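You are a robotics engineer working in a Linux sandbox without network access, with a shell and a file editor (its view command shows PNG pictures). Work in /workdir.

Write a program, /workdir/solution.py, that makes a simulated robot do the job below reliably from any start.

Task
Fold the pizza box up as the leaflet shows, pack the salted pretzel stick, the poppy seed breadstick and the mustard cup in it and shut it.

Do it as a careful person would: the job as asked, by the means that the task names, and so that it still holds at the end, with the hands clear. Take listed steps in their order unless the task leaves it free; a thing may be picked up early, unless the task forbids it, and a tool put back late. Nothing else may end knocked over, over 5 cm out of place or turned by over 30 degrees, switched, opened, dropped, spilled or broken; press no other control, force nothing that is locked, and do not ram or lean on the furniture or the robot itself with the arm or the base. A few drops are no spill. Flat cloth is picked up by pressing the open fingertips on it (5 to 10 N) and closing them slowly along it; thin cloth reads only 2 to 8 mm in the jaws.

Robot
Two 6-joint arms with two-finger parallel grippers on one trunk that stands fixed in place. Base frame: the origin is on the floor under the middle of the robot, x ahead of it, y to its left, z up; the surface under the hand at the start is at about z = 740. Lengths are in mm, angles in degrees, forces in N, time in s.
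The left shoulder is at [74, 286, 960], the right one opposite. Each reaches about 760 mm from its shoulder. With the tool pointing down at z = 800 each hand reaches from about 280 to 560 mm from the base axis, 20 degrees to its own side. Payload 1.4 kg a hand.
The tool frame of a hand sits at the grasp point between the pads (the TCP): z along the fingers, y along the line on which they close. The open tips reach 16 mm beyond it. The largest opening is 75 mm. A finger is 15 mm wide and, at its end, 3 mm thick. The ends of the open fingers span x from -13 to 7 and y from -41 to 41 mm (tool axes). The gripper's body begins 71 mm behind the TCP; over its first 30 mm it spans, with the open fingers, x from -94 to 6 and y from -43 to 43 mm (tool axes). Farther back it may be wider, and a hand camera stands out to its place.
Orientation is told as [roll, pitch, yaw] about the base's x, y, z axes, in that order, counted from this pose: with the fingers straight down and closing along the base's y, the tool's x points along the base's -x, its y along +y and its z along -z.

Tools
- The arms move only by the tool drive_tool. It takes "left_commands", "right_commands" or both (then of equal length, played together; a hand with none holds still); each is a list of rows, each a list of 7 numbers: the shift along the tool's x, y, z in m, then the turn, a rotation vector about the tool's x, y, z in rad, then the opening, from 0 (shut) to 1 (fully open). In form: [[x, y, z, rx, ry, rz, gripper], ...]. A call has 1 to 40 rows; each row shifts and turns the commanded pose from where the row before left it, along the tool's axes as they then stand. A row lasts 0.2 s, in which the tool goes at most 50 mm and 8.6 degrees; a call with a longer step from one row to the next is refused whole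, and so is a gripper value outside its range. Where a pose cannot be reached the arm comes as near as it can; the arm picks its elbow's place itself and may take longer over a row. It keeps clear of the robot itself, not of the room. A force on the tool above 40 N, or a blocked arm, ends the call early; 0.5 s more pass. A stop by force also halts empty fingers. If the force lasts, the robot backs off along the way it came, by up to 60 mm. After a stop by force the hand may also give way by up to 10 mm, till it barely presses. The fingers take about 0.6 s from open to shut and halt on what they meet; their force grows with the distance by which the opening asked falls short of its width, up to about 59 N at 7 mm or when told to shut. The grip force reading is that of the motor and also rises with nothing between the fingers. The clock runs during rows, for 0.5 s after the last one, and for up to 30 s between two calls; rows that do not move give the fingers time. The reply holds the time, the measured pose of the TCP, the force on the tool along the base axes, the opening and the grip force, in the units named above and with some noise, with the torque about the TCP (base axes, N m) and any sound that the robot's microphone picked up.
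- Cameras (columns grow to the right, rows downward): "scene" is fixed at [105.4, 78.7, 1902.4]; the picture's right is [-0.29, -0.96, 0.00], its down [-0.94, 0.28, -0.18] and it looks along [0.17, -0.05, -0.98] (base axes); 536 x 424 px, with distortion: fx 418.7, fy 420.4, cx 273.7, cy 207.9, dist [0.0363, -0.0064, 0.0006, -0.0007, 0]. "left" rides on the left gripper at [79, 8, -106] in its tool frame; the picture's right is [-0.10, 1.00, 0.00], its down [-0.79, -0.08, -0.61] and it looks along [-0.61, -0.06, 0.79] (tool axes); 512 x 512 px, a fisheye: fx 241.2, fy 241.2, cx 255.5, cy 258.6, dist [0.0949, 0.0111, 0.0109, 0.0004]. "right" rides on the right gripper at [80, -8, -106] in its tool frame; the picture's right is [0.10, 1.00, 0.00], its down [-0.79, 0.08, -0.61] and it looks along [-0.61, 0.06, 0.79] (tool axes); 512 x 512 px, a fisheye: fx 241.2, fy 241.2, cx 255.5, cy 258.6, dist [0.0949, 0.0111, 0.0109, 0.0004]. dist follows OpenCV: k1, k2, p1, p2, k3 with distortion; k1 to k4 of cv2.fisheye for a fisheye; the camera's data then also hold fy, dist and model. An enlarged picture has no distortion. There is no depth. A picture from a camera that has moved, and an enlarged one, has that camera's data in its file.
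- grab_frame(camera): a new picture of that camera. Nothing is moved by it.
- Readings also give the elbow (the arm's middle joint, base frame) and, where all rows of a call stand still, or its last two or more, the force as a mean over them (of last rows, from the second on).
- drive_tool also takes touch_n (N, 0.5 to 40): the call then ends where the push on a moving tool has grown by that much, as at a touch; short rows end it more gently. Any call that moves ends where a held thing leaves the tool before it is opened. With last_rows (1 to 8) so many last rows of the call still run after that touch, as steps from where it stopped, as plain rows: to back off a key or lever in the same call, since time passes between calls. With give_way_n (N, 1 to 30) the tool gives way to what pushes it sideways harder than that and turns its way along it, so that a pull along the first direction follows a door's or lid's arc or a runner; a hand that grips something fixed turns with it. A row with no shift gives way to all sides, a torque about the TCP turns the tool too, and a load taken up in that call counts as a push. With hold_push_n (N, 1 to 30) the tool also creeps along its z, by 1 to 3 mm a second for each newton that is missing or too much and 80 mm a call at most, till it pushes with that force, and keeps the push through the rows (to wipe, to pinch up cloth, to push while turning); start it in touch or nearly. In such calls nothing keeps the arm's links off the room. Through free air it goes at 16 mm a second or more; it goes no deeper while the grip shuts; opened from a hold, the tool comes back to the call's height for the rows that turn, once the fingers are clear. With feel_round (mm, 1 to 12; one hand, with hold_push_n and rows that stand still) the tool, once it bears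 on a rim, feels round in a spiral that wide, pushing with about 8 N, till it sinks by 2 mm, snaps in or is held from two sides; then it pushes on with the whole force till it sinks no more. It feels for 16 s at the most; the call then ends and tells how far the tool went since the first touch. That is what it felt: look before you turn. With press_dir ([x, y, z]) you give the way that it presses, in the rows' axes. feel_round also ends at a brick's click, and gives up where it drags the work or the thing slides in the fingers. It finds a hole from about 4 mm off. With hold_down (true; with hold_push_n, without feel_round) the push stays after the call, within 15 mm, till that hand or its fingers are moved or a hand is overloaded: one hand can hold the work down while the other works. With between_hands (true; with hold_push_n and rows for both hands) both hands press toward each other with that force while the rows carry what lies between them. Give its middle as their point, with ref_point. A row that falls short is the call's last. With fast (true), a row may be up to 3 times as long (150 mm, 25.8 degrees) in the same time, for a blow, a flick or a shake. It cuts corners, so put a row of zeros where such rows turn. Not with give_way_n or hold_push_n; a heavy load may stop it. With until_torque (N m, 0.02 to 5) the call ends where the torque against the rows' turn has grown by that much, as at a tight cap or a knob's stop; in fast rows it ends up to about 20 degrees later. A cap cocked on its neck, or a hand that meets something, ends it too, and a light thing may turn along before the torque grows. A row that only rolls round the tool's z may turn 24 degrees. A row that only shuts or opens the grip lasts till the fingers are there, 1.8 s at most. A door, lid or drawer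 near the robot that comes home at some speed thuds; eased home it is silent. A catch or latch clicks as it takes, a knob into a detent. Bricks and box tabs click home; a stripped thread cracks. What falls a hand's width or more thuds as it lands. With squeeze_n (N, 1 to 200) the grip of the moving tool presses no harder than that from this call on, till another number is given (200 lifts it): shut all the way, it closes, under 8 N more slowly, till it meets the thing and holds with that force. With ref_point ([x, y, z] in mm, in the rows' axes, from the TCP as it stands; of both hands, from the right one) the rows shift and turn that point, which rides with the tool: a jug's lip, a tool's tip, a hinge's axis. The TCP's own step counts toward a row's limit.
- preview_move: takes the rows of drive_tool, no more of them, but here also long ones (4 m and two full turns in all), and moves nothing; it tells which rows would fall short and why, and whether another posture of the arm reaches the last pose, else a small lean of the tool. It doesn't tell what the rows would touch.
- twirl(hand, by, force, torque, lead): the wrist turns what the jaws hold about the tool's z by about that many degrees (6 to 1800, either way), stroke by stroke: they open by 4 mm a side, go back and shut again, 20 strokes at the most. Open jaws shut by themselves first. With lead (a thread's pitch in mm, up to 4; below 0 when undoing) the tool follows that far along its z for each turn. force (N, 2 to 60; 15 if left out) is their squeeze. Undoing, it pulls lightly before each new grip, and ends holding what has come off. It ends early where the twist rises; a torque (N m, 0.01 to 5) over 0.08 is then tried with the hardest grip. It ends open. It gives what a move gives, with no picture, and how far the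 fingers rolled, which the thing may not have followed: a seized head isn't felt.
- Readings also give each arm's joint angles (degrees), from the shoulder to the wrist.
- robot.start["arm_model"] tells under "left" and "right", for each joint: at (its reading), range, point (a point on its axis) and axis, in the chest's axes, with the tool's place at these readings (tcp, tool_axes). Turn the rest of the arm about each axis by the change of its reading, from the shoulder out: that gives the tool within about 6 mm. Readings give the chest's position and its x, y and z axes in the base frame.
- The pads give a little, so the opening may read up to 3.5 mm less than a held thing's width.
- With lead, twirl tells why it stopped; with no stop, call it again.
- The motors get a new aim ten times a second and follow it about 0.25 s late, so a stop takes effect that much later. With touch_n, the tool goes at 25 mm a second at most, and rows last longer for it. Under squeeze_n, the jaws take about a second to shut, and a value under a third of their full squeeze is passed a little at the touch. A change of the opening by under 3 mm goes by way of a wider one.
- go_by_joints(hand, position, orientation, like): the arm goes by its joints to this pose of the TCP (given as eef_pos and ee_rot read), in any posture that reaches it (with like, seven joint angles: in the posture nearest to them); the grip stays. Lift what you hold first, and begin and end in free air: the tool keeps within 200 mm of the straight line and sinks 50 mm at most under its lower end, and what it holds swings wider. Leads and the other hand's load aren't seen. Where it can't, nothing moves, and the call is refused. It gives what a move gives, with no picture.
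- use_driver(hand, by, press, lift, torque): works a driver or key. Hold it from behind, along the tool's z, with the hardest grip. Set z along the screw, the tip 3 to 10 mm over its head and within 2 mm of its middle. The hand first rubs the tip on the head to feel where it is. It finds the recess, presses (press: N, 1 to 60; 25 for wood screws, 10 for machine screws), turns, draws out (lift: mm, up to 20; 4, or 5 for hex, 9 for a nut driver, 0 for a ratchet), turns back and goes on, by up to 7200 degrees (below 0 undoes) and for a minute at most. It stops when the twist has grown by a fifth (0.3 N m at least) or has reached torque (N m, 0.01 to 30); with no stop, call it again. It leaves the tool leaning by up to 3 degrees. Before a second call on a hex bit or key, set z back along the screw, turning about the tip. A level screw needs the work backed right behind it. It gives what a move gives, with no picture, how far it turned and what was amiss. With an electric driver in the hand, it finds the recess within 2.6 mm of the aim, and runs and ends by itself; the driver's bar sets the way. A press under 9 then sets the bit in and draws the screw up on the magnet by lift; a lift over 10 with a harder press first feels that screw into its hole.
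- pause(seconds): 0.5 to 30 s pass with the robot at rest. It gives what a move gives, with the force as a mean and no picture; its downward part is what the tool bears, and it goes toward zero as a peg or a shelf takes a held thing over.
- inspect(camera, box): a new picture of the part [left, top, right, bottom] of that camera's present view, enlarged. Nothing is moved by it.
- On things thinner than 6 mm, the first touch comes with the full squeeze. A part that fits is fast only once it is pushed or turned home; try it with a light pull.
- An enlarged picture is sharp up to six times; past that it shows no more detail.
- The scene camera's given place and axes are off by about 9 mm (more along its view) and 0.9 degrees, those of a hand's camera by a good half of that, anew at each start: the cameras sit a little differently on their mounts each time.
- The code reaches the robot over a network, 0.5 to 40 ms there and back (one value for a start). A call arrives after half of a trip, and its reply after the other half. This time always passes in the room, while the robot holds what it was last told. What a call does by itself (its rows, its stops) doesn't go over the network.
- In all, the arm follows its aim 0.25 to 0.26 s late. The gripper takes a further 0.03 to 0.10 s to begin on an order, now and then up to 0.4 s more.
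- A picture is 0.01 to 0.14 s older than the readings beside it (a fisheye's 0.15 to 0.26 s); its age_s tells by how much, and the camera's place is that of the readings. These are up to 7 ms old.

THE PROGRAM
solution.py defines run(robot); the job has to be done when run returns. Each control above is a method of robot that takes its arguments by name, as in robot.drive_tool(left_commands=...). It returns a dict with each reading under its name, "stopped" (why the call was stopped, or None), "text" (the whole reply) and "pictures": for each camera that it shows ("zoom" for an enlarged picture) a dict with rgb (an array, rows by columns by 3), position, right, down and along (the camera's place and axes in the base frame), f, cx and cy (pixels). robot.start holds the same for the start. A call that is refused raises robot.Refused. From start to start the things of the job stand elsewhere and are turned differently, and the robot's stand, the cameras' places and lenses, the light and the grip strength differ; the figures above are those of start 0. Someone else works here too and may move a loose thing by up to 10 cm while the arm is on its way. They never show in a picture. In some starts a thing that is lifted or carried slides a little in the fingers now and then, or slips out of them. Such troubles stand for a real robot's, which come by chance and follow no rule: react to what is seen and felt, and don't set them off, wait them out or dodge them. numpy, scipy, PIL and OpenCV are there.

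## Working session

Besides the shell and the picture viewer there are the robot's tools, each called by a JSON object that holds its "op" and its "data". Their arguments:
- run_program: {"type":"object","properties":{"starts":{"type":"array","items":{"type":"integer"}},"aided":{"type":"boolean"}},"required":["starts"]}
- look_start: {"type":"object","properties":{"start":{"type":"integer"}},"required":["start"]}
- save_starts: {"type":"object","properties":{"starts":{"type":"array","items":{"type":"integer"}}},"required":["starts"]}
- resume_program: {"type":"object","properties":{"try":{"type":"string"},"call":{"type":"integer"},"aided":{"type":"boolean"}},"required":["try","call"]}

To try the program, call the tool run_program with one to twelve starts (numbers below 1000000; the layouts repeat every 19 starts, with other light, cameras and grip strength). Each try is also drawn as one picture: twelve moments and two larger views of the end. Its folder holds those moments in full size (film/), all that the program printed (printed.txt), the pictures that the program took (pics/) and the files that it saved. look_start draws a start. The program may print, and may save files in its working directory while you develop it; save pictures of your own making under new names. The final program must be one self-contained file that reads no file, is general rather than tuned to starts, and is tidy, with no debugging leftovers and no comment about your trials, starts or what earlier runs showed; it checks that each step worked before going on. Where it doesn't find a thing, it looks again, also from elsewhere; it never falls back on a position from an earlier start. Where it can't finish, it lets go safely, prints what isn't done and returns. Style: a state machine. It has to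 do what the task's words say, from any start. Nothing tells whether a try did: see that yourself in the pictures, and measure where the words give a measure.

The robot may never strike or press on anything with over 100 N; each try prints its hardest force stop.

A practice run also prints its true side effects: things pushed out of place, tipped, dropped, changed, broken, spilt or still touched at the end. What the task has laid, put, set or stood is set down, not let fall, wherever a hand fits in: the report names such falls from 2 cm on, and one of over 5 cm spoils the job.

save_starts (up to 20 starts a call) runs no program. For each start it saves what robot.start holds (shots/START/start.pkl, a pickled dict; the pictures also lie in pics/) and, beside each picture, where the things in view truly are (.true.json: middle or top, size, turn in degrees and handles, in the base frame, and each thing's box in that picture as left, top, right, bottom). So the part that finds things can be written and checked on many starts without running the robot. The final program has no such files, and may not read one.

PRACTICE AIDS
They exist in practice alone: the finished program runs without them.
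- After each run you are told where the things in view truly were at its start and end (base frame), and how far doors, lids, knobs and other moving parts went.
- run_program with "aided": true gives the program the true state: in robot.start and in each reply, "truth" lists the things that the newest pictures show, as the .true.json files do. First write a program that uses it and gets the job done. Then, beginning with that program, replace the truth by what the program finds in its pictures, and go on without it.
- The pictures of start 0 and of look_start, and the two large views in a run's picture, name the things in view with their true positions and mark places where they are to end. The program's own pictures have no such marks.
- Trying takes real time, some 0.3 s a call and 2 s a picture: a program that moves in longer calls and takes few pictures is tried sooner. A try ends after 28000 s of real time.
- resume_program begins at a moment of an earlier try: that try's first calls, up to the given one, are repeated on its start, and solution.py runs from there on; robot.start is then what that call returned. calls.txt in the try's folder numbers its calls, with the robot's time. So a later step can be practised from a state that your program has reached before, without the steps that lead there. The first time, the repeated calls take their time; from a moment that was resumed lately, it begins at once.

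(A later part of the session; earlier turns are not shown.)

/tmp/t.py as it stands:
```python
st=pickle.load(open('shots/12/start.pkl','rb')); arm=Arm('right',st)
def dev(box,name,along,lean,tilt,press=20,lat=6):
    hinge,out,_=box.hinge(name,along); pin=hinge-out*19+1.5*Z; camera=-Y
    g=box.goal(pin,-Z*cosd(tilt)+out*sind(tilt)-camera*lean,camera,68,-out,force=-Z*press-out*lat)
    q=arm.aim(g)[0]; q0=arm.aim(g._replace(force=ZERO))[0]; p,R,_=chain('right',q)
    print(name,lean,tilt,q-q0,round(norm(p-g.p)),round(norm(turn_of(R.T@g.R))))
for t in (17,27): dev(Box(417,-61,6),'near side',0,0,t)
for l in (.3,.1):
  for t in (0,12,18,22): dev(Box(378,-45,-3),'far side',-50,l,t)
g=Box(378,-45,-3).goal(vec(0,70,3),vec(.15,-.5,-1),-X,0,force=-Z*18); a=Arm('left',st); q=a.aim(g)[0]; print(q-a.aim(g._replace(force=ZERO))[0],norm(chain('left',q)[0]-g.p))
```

```bash
cd /workdir && cat mk.sh rs.sh && cat src/a_base.py
```

```text
cat src/a_base.py src/b_motion.py src/c_box.py dev/cal12.py dev/exp.py dev/prims.py - > solution.py
(echo "STATE='$(cat runs/$1_start*/${2:-a}.hex)'"; cat e.py) | sh mk.sh; tail -1 runs/$1_start*/calls.txt
"""Folds a pizza box from its flat blank, packs two bread sticks and a mustard cup and shuts it."""
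import re
from collections import namedtuple

import cv2
import numpy as np
from scipy.optimize import least_squares
from scipy.spatial.transform import Rotation

X, Y, Z = np.eye(3)
ZERO = np.zeros(3)
HANDS = ('left', 'right')
TABLE = 740.0


class Upset(Exception):
    """A move did not run as planned."""


class GiveUp(Exception):
    """A step cannot be finished."""


# ---------------------------------------------------------------- geometry

def vec(*values):
    return np.array(values, float)


def norm(v):
    return float(np.linalg.norm(v))


def unit(v):
    return np.asarray(v, float) / norm(v)


def sind(a):
    return np.sin(np.radians(a))


def cosd(a):
    return np.cos(np.radians(a))


def atand(y, x):
    return np.degrees(np.arctan2(y, x))


def wrap(a, period=360.0):
    return (a + period / 2) % period - period / 2


def cross(a, b):
    return vec(a[1] * b[2] - a[2] * b[1], a[2] * b[0] - a[0] * b[2], a[0] * b[1] - a[1] * b[0])


def rx(a):
    c, s = cosd(a), sind(a)
    return np.array([[1, 0, 0], [0, c, -s], [0, s, c]])


def ry(a):
    c, s = cosd(a), sind(a)
    return np.array([[c, 0, s], [0, 1, 0], [-s, 0, c]])


def rz(a):
    c, s = cosd(a), sind(a)
    return np.array([[c, -s, 0], [s, c, 0], [0, 0, 1]])


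def turn(w):
    """Matrix of a rotation vector in degrees."""
    return cv2.Rodrigues(np.radians(np.asarray(w, float)))[0]


def turn_of(R):
    """Rotation vector of a matrix, in degrees."""
    return np.degrees(Rotation.from_matrix(R).as_rotvec())


def axes(z, x):
    """Tool axes with the fingers along z and the camera toward x."""
    z = unit(z)
    x = unit(x - z * (z @ x))
    return np.column_stack([x, cross(z, x), z])
```

```bash
cd /workdir && cat src/b_motion.py src/c_box.py
```

```text
# ---------------------------------------------------------------- arms

SHOULDER = {'left': vec(60, 300, 960), 'right': vec(60, -300, 960)}
STIFFNESS = np.radians([80, 80, 80, 10, 10, 10])   # N m per degree
FRICTION_LAG = vec(.2, .48, .4, .3, .32, .28)      # degrees
FLEX = vec(.05, .05, .05, .45, .7, .5)             # degrees per N m that the readings miss
JOINT_LIMIT = vec(150, 150, 150, 88.5, 88.5, 118)
MAX_LEAD = 115                                     # mm by which a command may lie beyond the tool
TIP = 15.5
OPEN = 75.0
FREE = 34                                          # mm per row in free air

# Where the TCP truly is to be, the opening, the force that the tool point `at` is to exert,
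# and how many mm a row may cover on the way there.
Goal = namedtuple('Goal', 'p R opening force at step', defaults=(ZERO, ZERO, 30))


def chain(hand, q):
    """TCP, tool axes and the (point, axis) of each joint."""
    p, R = SHOULDER[hand], rz(q[0])
    joints = [(p, Z)]
    for link, angle in ((vec(20, 0, 0), q[1]), (vec(0, 0, 264), q[2]), (vec(-60, 0, 245), q[3])):
        p = p + R @ link
        joints.append((p, R[:, 1]))
        R = R @ ry(angle)
    p = p + R[:, 2] * 73.9
    joints.append((p, -R[:, 0]))
    R = R @ rx(-q[4])
    joints.append((p, -R[:, 2]))
    R = R @ rz(-q[5])
    return p + R @ vec(44, 0, 166.7), R, joints


def solve_joints(hand, p, R):
    """Joint angles for a pose, and the room left to the nearest limit (about degrees)."""
    wrist = p - R @ vec(44, 0, 166.7) - SHOULDER[hand]
    q1 = atand(wrist[1], wrist[0])
    out, across, z = vec(cosd(q1), sind(q1), 0), vec(-sind(q1), cosd(q1), 0), R[:, 2]
    link = unit(z - across * (across @ z))
    reach = wrist - 73.9 * link - 20 * out
    bend = np.degrees(np.arccos(np.clip((reach @ reach - 264 ** 2 - 252.2 ** 2) / (528 * 252.2), -1, .99)))
    q2 = atand(reach @ out, reach[2]) - atand(252.2 * sind(bend), 264 + 252.2 * cosd(bend))
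    q3 = bend + 13.78
    side = cross(link, across)
    q = vec(q1, q2, q3, atand(link @ out, link[2]) % 360 - q2 - q3, np.degrees(np.arcsin(across @ z)),
            atand(cross(side, R[:, 0]) @ z, -side @ R[:, 0]))
    return q, min((513 - norm(reach)) / 3, *(JOINT_LIMIT - abs(q)))


def jacobian(joints, point):
    """Joint torques (N m) per newton at a point."""
    return np.array([cross(axis, point - origin) for origin, axis in joints]) / 1000


def true_pose(hand, cal, q):
    """Tool pose at joint readings q; cal holds joint offsets, sag and the shoulder's error."""
    _, R, joints = chain(hand, q)
    at = [origin for origin, _ in joints]
    masses = (((at[1] + at[2]) / 2, 1.4), ((at[2] + at[3]) / 2, 1.0),
              ((at[3] + at[4]) / 2 + joints[4][1] * 40, .45), (at[4] + R[:, 2] * 50, 1.0))
    q = q + cal[:6]
    for i in range(1, 5):
        lever = sum(m * (c - at[i]) for c, m in masses[i - 1:])
        q[i] += cal[5 + i] * cross(lever, joints[i][1])[2] * .00981
    p, R, _ = chain(hand, q)
    base = turn(cal[13:16])
    return base @ (p - SHOULDER[hand]) + SHOULDER[hand] + cal[10:13], base @ R


def blend(a, b, t):
    R = a.R @ turn(turn_of(a.R.T @ b.R) * t)
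    return Goal(a.p + (b.p - a.p) * t, R, a.opening + (b.opening - a.opening) * t,
                a.force + (b.force - a.force) * t, a.at + (b.at - a.at) * t)


class Arm:
    """Turns true goals into commands, allowing for the soft joints and their friction."""

    def __init__(self, hand, reply):
        self.hand = hand
        self.cal = np.zeros(22)
        self.read(reply)
        self.resync(self.width)

    def read(self, reply):
        R = Rotation.from_euler('xyz', reply[self.hand + '_ee_rot'], degrees=True).as_matrix()
        self.reading = vec(*reply[self.hand + '_eef_pos']), R * vec(-1, 1, -1)
        self.q = solve_joints(self.hand, *self.reading)[0]
        self.width = reply[self.hand + '_grip_width']

    def resync(self, opening):
        self.command = self.reading
        self.q_command = self.q
        self.q_wanted = self.q
        self.heading = np.zeros(6)
        self.goal = Goal(*true_pose(self.hand, self.cal, self.q), opening)

    def load(self):
        """Joint torques by which the arm presses on something."""
        return STIFFNESS * (self.q_command - FRICTION_LAG * self.heading - self.q)

    def pose(self):
        return true_pose(self.hand, self.cal, self.q - FLEX * self.load())

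    def point(self, at=vec(1, 0, TIP)):
        p, R = self.pose()
        return p + R @ at

    def push(self, at=vec(1, 0, TIP)):
        """Force that a point of the tool exerts."""
        p, R, joints = chain(self.hand, self.q)
        weight = 1 / (STIFFNESS * FRICTION_LAG + .08)
        return np.linalg.lstsq(jacobian(joints, p + R @ at) * weight[:, None], self.load() * weight, rcond=None)[0]

    def aim(self, goal):
        """Joint command for a goal, and its room to the limits."""
        p, R = goal.p, goal.R
        q, room = solve_joints(self.hand, p, R)
        for _ in range(2):
            p_true, R_true = true_pose(self.hand, self.cal, q)
            p_read, R_read, _ = chain(self.hand, q)
            q, room = solve_joints(self.hand, p + p_read - p_true, R @ R_true.T @ R_read)
        p, R, joints = chain(self.hand, q)
        J = jacobian(joints, p + R @ goal.at)
        lead = (1 / STIFFNESS + FLEX) * (J @ goal.force)
        q = q + lead * min(1, MAX_LEAD / (norm(J.T @ np.radians(lead)) * 1000 + 1e-6))
        return np.clip(q, -JOINT_LIMIT, JOINT_LIMIT), min(room, q[2] - 22, *(JOINT_LIMIT - abs(q)))

    def path(self, goals):
        """(joints, opening) for each row of a way through the goals: straight, or by the joints in free air."""
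        rows = []
        for goal in goals:
            start = self.goal
            (first, _), (last, room) = self.aim(start), self.aim(goal)
            if room < -1: print('UNREACH', self.hand[0], goal.p.round(), last.round(), round(room))
            count = int(np.ceil(max(norm(goal.p - start.p) / goal.step, norm(turn_of(start.R.T @ goal.R)) / 7,
                                    norm(goal.force - start.force) / 7, 1e-6,
                                    abs(last - first).max() / 8 * (goal.step == FREE))))
            for t in np.arange(1, count + 1) / count:
                between = blend(start, goal, t)
                rows.append((first + (last - first) * t if goal.step == FREE else self.aim(between)[0], between.opening))
            self.goal = goal
        return rows

    def commands(self, q, opening):
        """Commanded poses, one for each row, that take the arm to these joint angles."""
        self.heading = np.clip(self.heading + (q - self.q_wanted) / .3, -1, 1)
        self.q_wanted = q
        start, self.q_command = self.q_command, q + FRICTION_LAG * self.heading
        (p0, R0, _), (p, R, _) = chain(self.hand, start), chain(self.hand, self.q_command)
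        count = int(max(norm(p - p0) / 40, norm(turn_of(R0.T @ R)) / 8.2)) + 1
        count += count > 1
        return [Goal(*chain(self.hand, start + (self.q_command - start) * (i + 1) / count)[:2], opening)
                for i in range(count)]

    def rows(self, commands):
        rows, (p0, R0) = [], self.command
        for p, R, opening, *_ in commands:
            rows.append([*(R0.T @ (p - p0) / 1000).tolist(), *np.radians(turn_of(R0.T @ R)).tolist(),
                         float(np.clip(opening / OPEN, 0, 1))])
            p0, R0 = p, R
        return rows


class Body:
    """Both arms behind one way of moving."""

    def __init__(self, robot):
        self.robot = robot
        self.reply = robot.start
        self.arms = {hand: Arm(hand, robot.start) for hand in HANDS}

    def take(self, reply):
        self.reply = reply
        for arm in self.arms.values():
            arm.read(reply)

    def move(self, ways, **options):
        """Moves arms through their goals together."""
        return self.play({arm: arm.path(goals) for arm, goals in ways.items()}, **options)

    def play(self, paths, **options):
        length = max(map(len, paths.values()))
        self.heard = ''
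        index = 0
        while index < length:
            batch = {arm: [] for arm in paths}
            size = 0
            while index < length and size < 30:
                for arm, path in paths.items():
                    batch[arm] += arm.commands(*path[min(index, len(path) - 1)])
                size = max(map(len, batch.values()))
                for commands in batch.values():
                    commands += commands[-1:] * (size - len(commands))
                index += 1
            self.take(self.robot.drive_tool(**self.cleared(batch), **options))
            for arm, commands in batch.items():
                arm.command = commands[-1][:2]
                arm.q_command = solve_joints(arm.hand, *arm.command)[0]
            text = self.reply['text']
            self.heard += text
            odd=[l for l in text.split('\n') if not l.startswith(('time','left_','right_','chest','left joints','right joints','stops so'))]
            if odd: print('!!',self.reply['time'],str(odd)[:230])
            if self.reply['stopped'] or 'hand out' in text:
                raise Upset(self.reply['stopped'] or 'a pose was out of reach')

    def cleared(self, batch):
        """Rows for these commands; those that a push would lead into the trunk are moved off it."""
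        for _ in range(9):
            rows = {arm.hand + '_commands': arm.rows(commands) for arm, commands in batch.items()}
            text = self.robot.preview_move(**rows)['text']
            short = re.search(r'(left|right) hand would fall short: row ([\d, ]+) \(row \d+: ([^;]*)', text)
            if not short:
                if _: print('shifted',_*5)
                return rows
            if 'body' not in short[3]:
                break
            commands = batch[self.arms[short[1]]]
            for i in map(int, short[2].split(',')):
                commands[i - 1] = commands[i - 1]._replace(p=commands[i - 1].p + 5 * X)
        raise Upset(text)
# ---------------------------------------------------------------- the blank

def mirrored(polygon):
    return [(-u, v) for u, v in polygon][::-1]


def symmetric(half):
    return half + mirrored(half)


# Box frame: u across the blank and away from the robot, v toward the lid, z up from the table.
Panel = namedtuple('Panel', 'parent pivot out outline')
SIDE = [(96.5, -99.5), (148, -99.5), (148, 99.5), (96.5, 99.5)]
FRONT_EAR = [(99.5, -159), (135, -159), (146, -138), (146, -98.2), (99.5, -98.2)]
BACK_EAR = [(100.5, 98.2), (146, 98.2), (146, 137), (136, 157), (100.5, 157)]
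WING = [(92.2, 158.5), (101, 161), (110, 166.5), (119, 176), (126.5, 187), (136, 206), (136, 323), (92.2, 340)]
PANELS = {
    'base': Panel(None, ZERO, Y, symmetric([(96.5, -101.5), (96.5, 101.5)])),
    'far side': Panel('base', 96.5 * X, X, SIDE),
    'near side': Panel('base', -96.5 * X, -X, mirrored(SIDE)),
    'far front ear': Panel('far side', -98.2 * Y, -Y, FRONT_EAR),
    'near front ear': Panel('near side', -98.2 * Y, -Y, mirrored(FRONT_EAR)),
    'far back ear': Panel('far side', 98.2 * Y, Y, BACK_EAR),
    'near back ear': Panel('near side', 98.2 * Y, Y, mirrored(BACK_EAR)),
    'front wall': Panel('base', -101.5 * Y, -Y, symmetric([(98, -152.7), (98, -101.5)])),
    'wall top': Panel('front wall', -152.7 * Y, -Y, symmetric([(94.5, -159.6), (94.5, -152.7)])),
    'inner wall': Panel('wall top', -159.6 * Y, -Y,
                        symmetric([(36, -210), (39, -213), (68, -213), (71, -210), (91, -210), (94, -159.6)])),
    'back wall': Panel('base', 101.5 * Y, Y, symmetric([(97, 101.5), (97, 152.5)])),
    'lid': Panel('back wall', 152.5 * Y, Y, symmetric([(92.2, 152.5), (92.2, 345.5)])),
    'far wing': Panel('lid', 92.2 * X, X, WING),
    'near wing': Panel('lid', -92.2 * X, -X, mirrored(WING)),
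    'flap': Panel('lid', 345.5 * Y, Y, symmetric([(88, 345.5), (75.5, 390)])),
}


class Box:
    """Pose of the blank on the table and the angle of each crease."""

    def __init__(self, x, y, yaw, angles=None):
        self.x, self.y, self.yaw = x, y, yaw
        self.angles = dict(angles or dict.fromkeys(PANELS, 0.0))
        self.origin = vec(x, y, TABLE)
        self.axes = rz(yaw) * vec(np.sign(cosd(yaw)), 1, 1)

    def folded(self, angles):
        return Box(self.x, self.y, self.yaw, {**self.angles, **angles})

    def frame(self, name):
        """Rotation and shift that take a panel from the flat blank to its place in the box frame."""
        if name is None:
            return np.eye(3), 1.5 * Z
        panel = PANELS[name]
        R, t = self.frame(panel.parent)
        fold = turn(cross(panel.out, Z) * self.angles[name])
        return R @ fold, t + R @ (panel.pivot - fold @ panel.pivot)

    def hinge(self, name, along=0.0):
        """A point of a crease, the way to the panel's free edge, and the way in which it folds."""
        panel = PANELS[name]
        R, t = self.frame(name)
        return R @ (panel.pivot + along * abs(cross(panel.out, Z))) + t, R @ panel.out, R[:, 2]

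    def world(self, point):
        return self.origin + np.asarray(point) @ self.axes.T

    def local(self, point):
        return (point - self.origin) @ self.axes

    def goal(self, point, fingers, camera, width, pad=None, depth=0.0, force=ZERO, opening=None, step=30):
        """Goal that puts a fingertip at a point; pad picks the finger on that side, depth a place up its pad."""
        R = axes(self.axes @ fingers, self.axes @ camera)
        at = vec(1, 0 if pad is None else np.sign(R[:, 1] @ self.axes @ pad) * width / 2, TIP - depth)
        return Goal(self.world(point) - R @ at, R, width if opening is None else opening, self.axes @ force, at, step)
```

```bash
cd /workdir && cat dev/exp.py dev/prims.py e.py
```

```text
import pickle
np.set_printoptions(precision=1,suppress=True,linewidth=200)
NAMES={'side':'side','front ear':'front ear','back ear':'back ear','lid wing':'wing'}
class Exp(Body):
    def __init__(s,robot,state=None):
        Body.__init__(s,robot); s.truth={}; s.calls=0
        for h,a in s.arms.items(): a.cal=CAL[h][0]; a.resync(a.width)
        s.L,s.R=s.arms['left'],s.arms['right']
        if state:
            d=pickle.loads(bytes.fromhex(state)); s.truth=d.pop('truth',{})
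            for h,d in d.items(): s.arms[h].__dict__.update(d); s.arms[h].goal=Goal(*d['goal'])
        s.note(robot.start); s.see()
    def dump(s,name):
        open(name+'.hex','w').write(pickle.dumps({'truth':s.truth,**{h:{**a.__dict__,'goal':tuple(a.goal)} for h,a in s.arms.items()}}).hex()); print('DUMP',name,'t',s.reply['time'])
    def sync(s):
        for a in s.arms.values():
            p,R=a.reading; s.take(s.robot.go_by_joints(hand=a.hand,position=p.tolist(),orientation=s.reply[a.hand+'_ee_rot'])); a.reading=(p,R); a.q=solve_joints(a.hand,p,R)[0]; a.resync(a.width)
    def take(s,r): Body.take(s,r); s.note(r)
    def wait(s,t): s.take(s.robot.pause(seconds=t))
    def note(s,r):
        s.fresh={x['name'].replace('pizza box ',''):x for x in r.get('truth',[])}; s.truth.update(s.fresh)
    def angles(s,only=None):
        b=s.truth['pizza box']; N={'left side':'ls','right side':'rs','front wall':'fw','wall top':'top','inner wall':'in','back wall':'bw','lid':'lid','lid flap':'flap'}
        new={N.get(k) or ''.join(x[0] for x in k.split()):round(v['now']) for k,v in sorted(s.fresh.items()) if 'now' in v}; old=s.__dict__.setdefault('old',{})
        t=' '.join(['|%d %d %d %d %d'%(*b['centre'],b['yaw'],b['tilt'])]+['%s=%d'%(k,v) for k,v in new.items() if abs(v-old.get(k,0))>1.5]); old.update({k:v for k,v in new.items() if abs(v-old.get(k,0))>1.5}); return t
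    def look(s,cam='scene'):
        r=s.robot.grab_frame(camera=cam); s.note(r)
        if cam=='scene': s.sc=r['pictures'][cam]
    def zoom(s,P=(0,0,0),half=170):
        if not hasattr(s,'sc'): s.look()
        c=s.sc; d=s.box.world(vec(*P))-c['position']; z=d@c['along']; x=c['cx']+c['f']*(d@c['right'])/z; y=c['cy']+c['f']*(d@c['down'])/z; w=half*c['f']/z
        s.note(s.robot.inspect(camera='scene',box=[int(max(0,x-w)),int(max(0,y-w*.79)),int(min(535,x+w)),int(min(423,y+w*.79))]))
    def see(s):
        PV={'left side':(-96.5,0),'right side':(96.5,0),'back wall':(0,101.5),'front wall':(0,-101.5)}
        a=[(0,0)];b=[s.truth['pizza box']['centre'][:2]]
        for k,v in s.fresh.items():
            if k in PV: a.append(PV[k]); b.append(v['pivot'][:2])
        a=np.array(a)@[1,1j];b=np.array(b)@[1,1j]; z=((b-b.mean())*np.conj(a-a.mean())).sum()+1e4*np.exp(1j*np.radians(s.truth['pizza box']['yaw'])); z/=abs(z); o=b.mean()-z*a.mean()
        ang={k.replace('left','near').replace('right','far').replace('lid ',''):v['now'] for k,v in s.truth.items() if 'now' in v}
        s.box=Box(o.real,o.imag,np.degrees(np.angle(z))).folded(ang); return s.box
    def show(s,tag,a):
        at=a.goal.at*vec(1,0,0)+vec(0,np.sign(a.goal.at[1])*a.width/2,TIP)
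        print(tag,s.box.local(a.point(at)),'F',a.push(a.goal.at)@s.box.axes,a.width,s.angles())
def pinch(G,arm,name,along,length,camera,lean,top=34,press=17,squeeze=14,split=0):
    box=G.box; hinge,out,_=box.folded({name:0}).hinge(name,along); edge=hinge+out*length-1.5*Z; pin=edge-out*76+3*Z
    def fingers(tilt): return -Z*cosd(tilt)+out*sind(tilt)-camera*lean
    def outer(back,lift,**k): return box.goal(edge+out*back+lift*Z,fingers(-4),camera,75,out,**k)
    def pose(tilt,width,force=ZERO,lift=0,**k): return box.goal(pin+lift*Z,fingers(tilt),camera,width,-out,force=force,**k)
    push=-Z*press-out*5.5
    G.move({arm:[outer(6,60,step=FREE),outer(6,8,step=20),outer(6,0,step=2.7,force=-Z*1.5),outer(0,0,step=3,force=-Z*2-out*4),outer(0,0,force=-Z*2-out*4),pose(-3.5,75,push)]})
    G.move({arm:[pose(-3.5,73,push,opening=0)]*4},squeeze_n=squeeze); G.show('shut',arm)
    way=[]; pin=edge-out*(arm.width+2)+3*Z
    for a in np.linspace(4,top,8):
        x,z=arm.width-length+length*cosd(a),length*sind(a)-3; way.append(pose(atand(z,x),np.hypot(x,z),push+out*2.5*a/top,opening=0))
    for w in ([[w] for w in way] if split else [way]): G.move({arm:w}); G.show('tilt %.0f'%G.reply[arm.hand+'_grasp_force'],arm)
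    G.wait(2)
    G.move({arm:[pose(atand(z,x),75),pose(atand(z,x),75,lift=10),pose(0,75,lift=45)]}); G.show('rel',arm); G.see()
def hold(G,arm,point,fingers,camera=-X,force=22,width=0,bias=ZERO):
    def g(lift,**k): return G.box.goal(vec(*point,3+lift),fingers,camera,width,**k)
    G.move({arm:[g(75,step=FREE),g(7,step=20),g(0,step=2),g(0,force=-Z*force),g(0,force=-Z*force+bias)]}); 
def release(G,arm,lift=75):
    g=arm.goal._replace(p=arm.pose()[0],step=20)
    G.move({arm:[g._replace(force=ZERO),g._replace(force=ZERO,p=g.p+lift*Z)]})
def sweep(G,arm,name,along,length,camera,lean,slant=-12,split=0):
    box=G.box; hinge,out,_=box.folded({name:0}).hinge(name,along); start=box.angles[name]; depth=min(20,length*sind(start)-1)
    def pose(a,back=0,lift=0,fc=0,fl=0,r=length,**k):
        _,d,m=box.folded({name:a}).hinge(name,along); tilt=np.interp(a,(50,100),(slant,0))
        return box.goal(hinge+d*r-m*1.5+out*back+lift*Z,-Z*cosd(tilt)+out*sind(tilt)-camera*lean,camera,50,out,np.interp(a,(35,60,85,105),(depth,18,18,0)),force=m*fl-d*fc,**k)
    def need(a): return min(.27*(a-start),np.interp(a,(50,75,135),(5.5,5,5)))
    G.move({arm:[pose(start,6,35,step=FREE),pose(start,6,6,step=12),pose(start,6,step=3),pose(start,fc=4.5,step=3)]}); G.show('hook',arm)
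    way=[pose(a,fc=np.interp(a,(25,70),(4.5,0)),fl=need(a)) for a in np.arange(start+6,86,7)]
    for w in ([[w] for w in way] if split else [way]): G.move({arm:w}); G.show('up',arm)
    G.move({arm:[pose(a,fl=np.interp(a,(90,135),(5,7.5)),r=np.interp(a,(85,105),(length,length-11))) for a in np.linspace(92,135,7)]}); G.show('over',arm)
    G.wait(7)
    G.move({arm:[pose(a,r=length-10) for a in (130,115,100,85,70)]+[pose(70,lift=40)]}); G.show('rel',arm); G.see()
def follow(G,arm,pose,stages,normal,slack=8,more=.8,tag=''):
    extra=0
    for stage in stages:
        G.move({arm:[pose(a,extra=extra) for a in stage]})
        for i in range(3):
            g=arm.goal; lag=G.box.axes@normal(stage[-1])@(g.p+g.R@g.at-arm.point(g.at))
            G.show('%s%d lag %d +%.1f'%(tag,stage[-1],lag,extra),arm)
            if lag<slack: break
            extra+=more; G.move({arm:[pose(stage[-1],extra=extra)]})
def ear(G,arm,name,fingers,camera):
    box=G.box; s=1 if 'far' in name else -1; e=1 if 'back' in name else -1
    def pose(a,off=7,lift=0,extra=None,**k):
        h,d,m=box.folded({name:a}).hinge(name,s*128); c=camera-Y*e*(s<0)*np.interp(a,(20,100),(1.2,0))
        return box.goal(h+d*41-m*off+lift*Z,fingers,c,0,force=ZERO if extra is None else m*(min(1.1,a/10)+extra),**k)
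    G.move({arm:[pose(0,24,45,step=FREE),pose(0,24,step=15)]})
    follow(G,arm,pose,[(0,15,30,45),(60,75,90),(105,120,135)],lambda a:box.folded({name:a}).hinge(name)[2])
    G.wait(3)
    G.move({arm:[pose(a) for a in (125,105,85)]+[pose(70,lift=45)]}); G.show('rel',arm); G.see()
def ears(G,end):
    e=1 if end=='back' else -1; W,H=(G.L,G.R)[::e]
    G.move({H:[G.box.goal(vec(0,-e*50,80),vec(.1,e*.4,-1),-X,0,step=FREE)],W:[G.box.goal(vec(50,e*150,85),vec(0,-e*.2,-1),-X,0,step=FREE)]}); G.look(W.hand); G.see()
    hold(G,H,(0,-e*50),vec(.1,e*.4,-1),force=12)
    ear(G,W,'far %s ear'%end,vec(0,-e*.2,-1),-X)
    ear(G,W,'near %s ear'%end,vec(0,-e*.2,-1),-X)
    release(G,H)
def carry(G,arm,name,along,camera,x,y,yaw):
    def g(box,lift,w,**k):
        h,d,m=box.folded({name:85}).hinge(name,along)
        return box.goal(h+d*24+lift*Z,-d,camera,w,**k)
    b=G.box; to=Box(x,y,yaw)
    G.move({arm:[g(b,60,45,step=FREE),g(b,0,45,step=15),g(b,0,22),g(b,0,10),g(b,0,0),g(b,0,0)]},squeeze_n=200); G.show('grip',arm)
    G.move({arm:[g(to,0,0,step=12)]}); G.show('carry',arm)
    G.move({arm:[g(to,0,45),g(to,0,45),g(to,60,45)]}); G.show('let',arm); G.see()
def side(G,name,lean):
    R=G.R; L=G.L; s=1 if 'far' in name else -1
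    G.move({L:[G.box.goal(vec(-s*50,80,80),vec(.1,-.5,-1),-X,0,step=FREE)],R:[G.box.goal(vec(s*110,-70,75),vec(0,.2,-1),-Y,75,step=FREE)]}); G.look('right'); G.see()
    hold(G,L,(-s*50,50),vec(.1,-.5,-1),bias=s*3*X)
    for i in range(3):
        if G.box.angles[name]<7: pinch(G,R,name,-55,51.5,-Y,0,top=30)
    sweep(G,R,name,-45,51.5,-Y,lean)
    release(G,L)
def swung(g,pivot,w,shift=ZERO):
    T=turn(w); return g._replace(p=pivot+T@(g.p-pivot)+shift,R=T@g.R)
def park(hand):
    s=1 if hand=='left' else -1
    return Goal(vec(230,s*480,1000),axes(-Z,rz(s*30)@-X),75,step=FREE)
def tip_front(G,arm,H,name='near side',top=38):
    b=G.box; h,d,m=b.folded({name:88}).hinge(name,55); P=vec(0,-101.5,1.5)
    def g(a,lift=0,w=0,f=0,**k): return b.goal(P+rx(a)@(h+d*24-P)+lift*Z,rx(a-30)@-d,Y,w,force=rx(a)@Z*f,**k)
    hold(G,H,(-5,-124),vec(.05,.75,-1),force=18)
    G.move({arm:[g(0,70,45,step=FREE),g(0,0,45,step=15),g(0,0,22),g(0,0,10),g(0),g(0)]},squeeze_n=200); G.show('grip',arm)
    G.move({arm:[g(a,f=3) for a in np.linspace(4,top,7)]}); G.show('t',arm)
    G.wait(6)
    G.move({arm:[g(a) for a in (28,20)]})
    g0=H.goal._replace(p=H.pose()[0],step=20,force=ZERO)
    G.move({H:[g0,g0._replace(p=g0.p-g0.R[:,2]*120)]})
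    G.move({arm:[g(a) for a in (14,8,4,0)]+[g(0),g(0,0,45),g(0,0,45),g(0,70,45)]}); G.show('let',arm); G.see()
def raise_front(G,arm,u=0):
    box=G.box; c0=box.angles['front wall']
    def wall(fw,roll): return box.folded({'front wall':fw,'wall top':roll*.94,'inner wall':roll*.06}).hinge('inner wall',u)
    def fork(c,back=0,lift=0,f=0,**k):
        h,d,m=wall(c,0); z=rx(90-max(c,50))@-Z
        return box.goal(h+d*50.4-m*1.5-Y*back+lift*Z,z+.1*X,-X,36,-Y,22,force=f*(m*min(2.6,(c-c0)*.1)-d*np.interp(c,(20,50),(2.5,0))),**k)
    def grip(fw,roll,f=0,w=0,out=0):
        h,d,m=wall(fw,roll); return box.goal(h+d*(out-6.5),-d+.1*X,-X,w,force=rx(-fw)@Z*f,step=12)
    G.move({arm:[fork(c0,45,45,step=FREE),fork(c0,14,step=12),fork(c0,f=1,step=4)]+[fork(c,f=1) for c in np.linspace(c0+4,52,6)]}); G.show('fork',arm)
    G.move({arm:[grip(52,6,2.4,w,o) for w,o in ((24,30),(14,20),(12,10),(12,0),(12,0),(12,0),(0,0),(0,0),(0,0))]},squeeze_n=200); G.show('grip',arm)
    G.move({arm:[grip(c,12,2) for c in (60,68,76,84,88)]}); G.show('up',arm)
    G.wait(3)
    for fw,roll in ((60,50),(35,85),(22,106)): G.move({arm:[grip(fw,roll,-4.5)]}); G.show('roll%d'%roll,arm)
    G.wait(6)
    G.move({arm:[grip(30,90,-2),grip(40,68),grip(40,68,w=40),grip(40,68,w=40),grip(40,68,w=40,out=75)]}); G.show('let',arm); G.see()
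def roll(G,arm,u=0):
    box=G.box
    def outer(fw,w=75,tilt=53,f=0,back=0,**k):
        h,d,m=box.folded({'front wall':fw}).hinge('front wall',u); z=rx(tilt)@-Z
        return box.goal(h+d*41-m*1.5-z*back,z,-X,w,-Y,force=m*f+Y*extra,**k)
    def pose(v,z,w,tilt,fv,fz): return box.goal(vec(u,v,z),rx(tilt)@-Z,-X,w,Y,force=vec(0,fv+extra,fz),step=9)
    extra=0; c0=box.angles['front wall']
    G.move({arm:[outer(c0-9,back=110,step=FREE)._replace(p=outer(c0,back=100).p+50*Z),outer(c0-9,back=80),outer(c0-9,step=12)]+[outer(c,f=(c-c0)*.06) for c in np.linspace(c0,80,7)]}); G.show('o',arm)
    for st in [0,(-65,79,53,43,3,0),(-60,69,51,31,2.5,-1.5),(-58,58,49,18,1.5,-4),(-58,50,48,9,0,-8),(-61,42,46,6,-2,-10),(-66,33,40,4,-3,-9),(-73,25,32,2,-2,-6),(-81,19,23,0,-1,-4),(-80,9,24,0,0,-9)]:
        for i in range(3):
            G.move({arm:[pose(*st) if st else outer(88,f=3.2)]}); g=arm.goal; e=(g.p+g.R@g.at-arm.point(g.at))@box.axes[:,1]; extra=np.clip(extra+.12*e,-2,2)
            if abs(e)<2: break
        if st and st[1]<20: G.show('z%d %d %.1f'%(st and st[1],G.reply[arm.hand+'_grasp_force'],extra),arm)
def snap(G,arm,u=0):
    box=G.box
    def P(): print([round(G.fresh[k]['now'],1) for k in ('front wall','wall top','inner wall')],arm.width,G.reply['right_grasp_force'])
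    G.move({arm:[box.goal(vec(u,-103,11),-Z,-X,w,-Y,opening=0) for w in (16,10,10,10,10)]},squeeze_n=200); P()
    print([l[:90] for l in G.reply['text'].split('\n') if not l.startswith(('left','right'))]); print([k for k in G.reply if not k.startswith(('left','right'))]); print(G.fresh['inner wall'])
    G.wait(2); P()
    G.move({arm:[box.goal(vec(u,-98,z),-Z,-X,w) for z,w in ((11,25),(11,25),(4,25),(4,25),(4,12),(4,0),(4,0),(4,0))]}); P(); G.show('low',arm)
    G.move({arm:[box.goal(vec(u,-98,4),-Z,-X,0,force=-6*Y)]}); P()
    G.move({arm:[box.goal(vec(u,-93,6),-Z,-X,w,Y,force=-7*Y) for w in (20,30,30,30)]}); P(); G.show('pull',arm)
    G.move({arm:[box.goal(vec(u,-98,z),-Z,-X,w) for z,w in ((8,30),(75,30))]}); P()
def run(robot):
    G=Exp(robot,STATE); R=G.R; L=G.L; arm=R; box=G.box; u=0
    def P(): print([round(G.fresh[k]['now'],1) for k in ('front wall','wall top','inner wall')])
    P(); G.wait(10); P()
    G.move({arm:[box.goal(vec(u,-96,90),-Z,-X,0,step=FREE),box.goal(vec(u,-96,62),-Z,-X,0),box.goal(vec(u,-96,55),-Z,-X,0,step=2)]})
    for f in (10,20): G.move({arm:[box.goal(vec(u,-96,55),-Z,-X,0,force=-f*Z)]}); G.show('press',arm); P()
    G.wait(5); P(); release(G,arm,50); P()
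    G.move({R:[park('right')]}); G.look(); G.see(); G.dump('a')
```

```bash
cd /workdir && cat dev/off.py dev/cal12.py t.py; ls runs/068_start12 runs/068_start12/pics; ls start0 start0/pics
```

```text
import sys
exec(''.join(open('/workdir/src/'+f).read() for f in ('a_base.py','b_motion.py','c_box.py')))
np.set_printoptions(precision=1,suppress=True,linewidth=200)
def seg(a,b,n=12): return np.linspace(a,b,n)
def hand_points(w):
    P=[]
    for s in (1,-1):
        for x0,x1 in ((6,6),(-4,-77)):
            P+= [seg((x0,s*(w/2+3),16),(x1,s*(w/2+(25 if x1>0 else 12)),-71),20), seg((x0,s*(w/2+1),16),(x1,s*(w/2+1),-71),20)]
        for x in (6,-94): P.append(seg((x,s*43,-71),(x,s*43,-130),6))
        P.append(seg((6,s*43,-71),(-94,s*43,-71)))
    P.append(seg((0,0,-130),(85,0,-115)))
    P.append(np.array([(88+a,b,-112+c) for a in (-18,18) for b in (-20,20) for c in (-18,18)]))
    return np.vstack(P)
def clearance(box,g,names):
    P=box.local(g.p+hand_points(g.opening)@g.R.T); best=1e9
    for n in names:
        R,t=box.frame(n); Q=(P-t)@R; poly=np.array(PANELS[n].outline,np.float32)
        d=np.array([max(0,-cv2.pointPolygonTest(poly,(float(q[0]),float(q[1])),True)) for q in Q])
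        best=min(best,np.hypot(d,Q[:,2]).min())
    return best
def trunk(g):
    P=g.p+hand_points(g.opening)@g.R.T
    d=np.hypot(np.maximum(P[:,0]-163,0),np.maximum(abs(P[:,2]-860)-12,0)).min()
    for s in (1,-1): d=min(d,np.hypot(np.maximum(np.hypot(P[:,0]-60,P[:,1]-300*s)-60,0),np.maximum(P[:,2]-1010,0)).min())
    return d
CAL={
'left' :[np.array(a) for a in [[0.0143, -0.5447, 0.5409, 1.802, 0.1605, -1.1139, 0.0547, 0.0875, 0.3889, 0.7482, 11.5195, -1.3392, -2.4086, 0.2832, -0.5444, 0.0037, 1.5683, 0.7403, -4.4206, -0.3686, 0.1832, -0.1822], [79.7945, 7.7553, -106.6798], [[-0.0974, -0.7869, -0.6094], [0.9952, -0.0766, -0.0601], [0.0006, -0.6123, 0.7906]]] ],
'right' :[np.array(a) for a in [[-0.4018, -0.2467, 0.6278, -0.8124, 1.5058, -4.3042, 0.0517, -0.0294, 0.5166, 0.9099, -1.4267, -4.1146, -2.6748, -0.0423, -0.8867, -0.1004, 5.3118, 0.3385, 0.8839, -0.3298, 0.1625, -0.2663], [79.2489, -7.9, -106.3081], [[0.0982, -0.787, -0.609], [0.9952, 0.0778, 0.0599], [0.0002, -0.612, 0.7909]]] ],
}
exec(open('dev/off.py').read())
for name in ('far wing','near wing'):
  res=[]
  for hand in HANDS:
    for b in (20,35,50,65,80):
      for cam in (1,-1):
        for gam in (0,10,20,30,40,50):
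            rooms=[];cl=[];tr=[]
            for a in (0,30,60,90,115):
                box=Box(382,-58,0).folded({'back wall':b,name:a}); h,e,m=box.hinge(name,305); d=box.hinge('lid')[1]
                g=box.goal(h+e*(27 if cam<0 else 24),-d*cosd(gam)-e*sind(gam),e*cam,3)
                q,r=solve_joints(hand,g.p,g.R); rooms.append(min(r,q[2]-22)); cl.append(clearance(box,g,['lid','flap']) if a>=60 else 99); tr.append(trunk(g))
            if min(rooms)>0: res.append((round(min(min(rooms),min(cl)*2,min(tr))),hand,b,cam,gam,round(min(rooms)),round(min(cl)),round(min(tr))))
  print(name); [print(' ',r) for r in sorted(res)[::-1][:9]]
runs/068_start12:
a.hex
calls.txt
film
film.png
pics
printed.txt
solution.py

runs/068_start12/pics:
268_scene.json
268_scene.png
282_scene.json
282_scene.png
start0:
pics

start0/pics:
000_left.json
000_left.png
000_right.json
000_right.png
000_scene.json
000_scene.png
```

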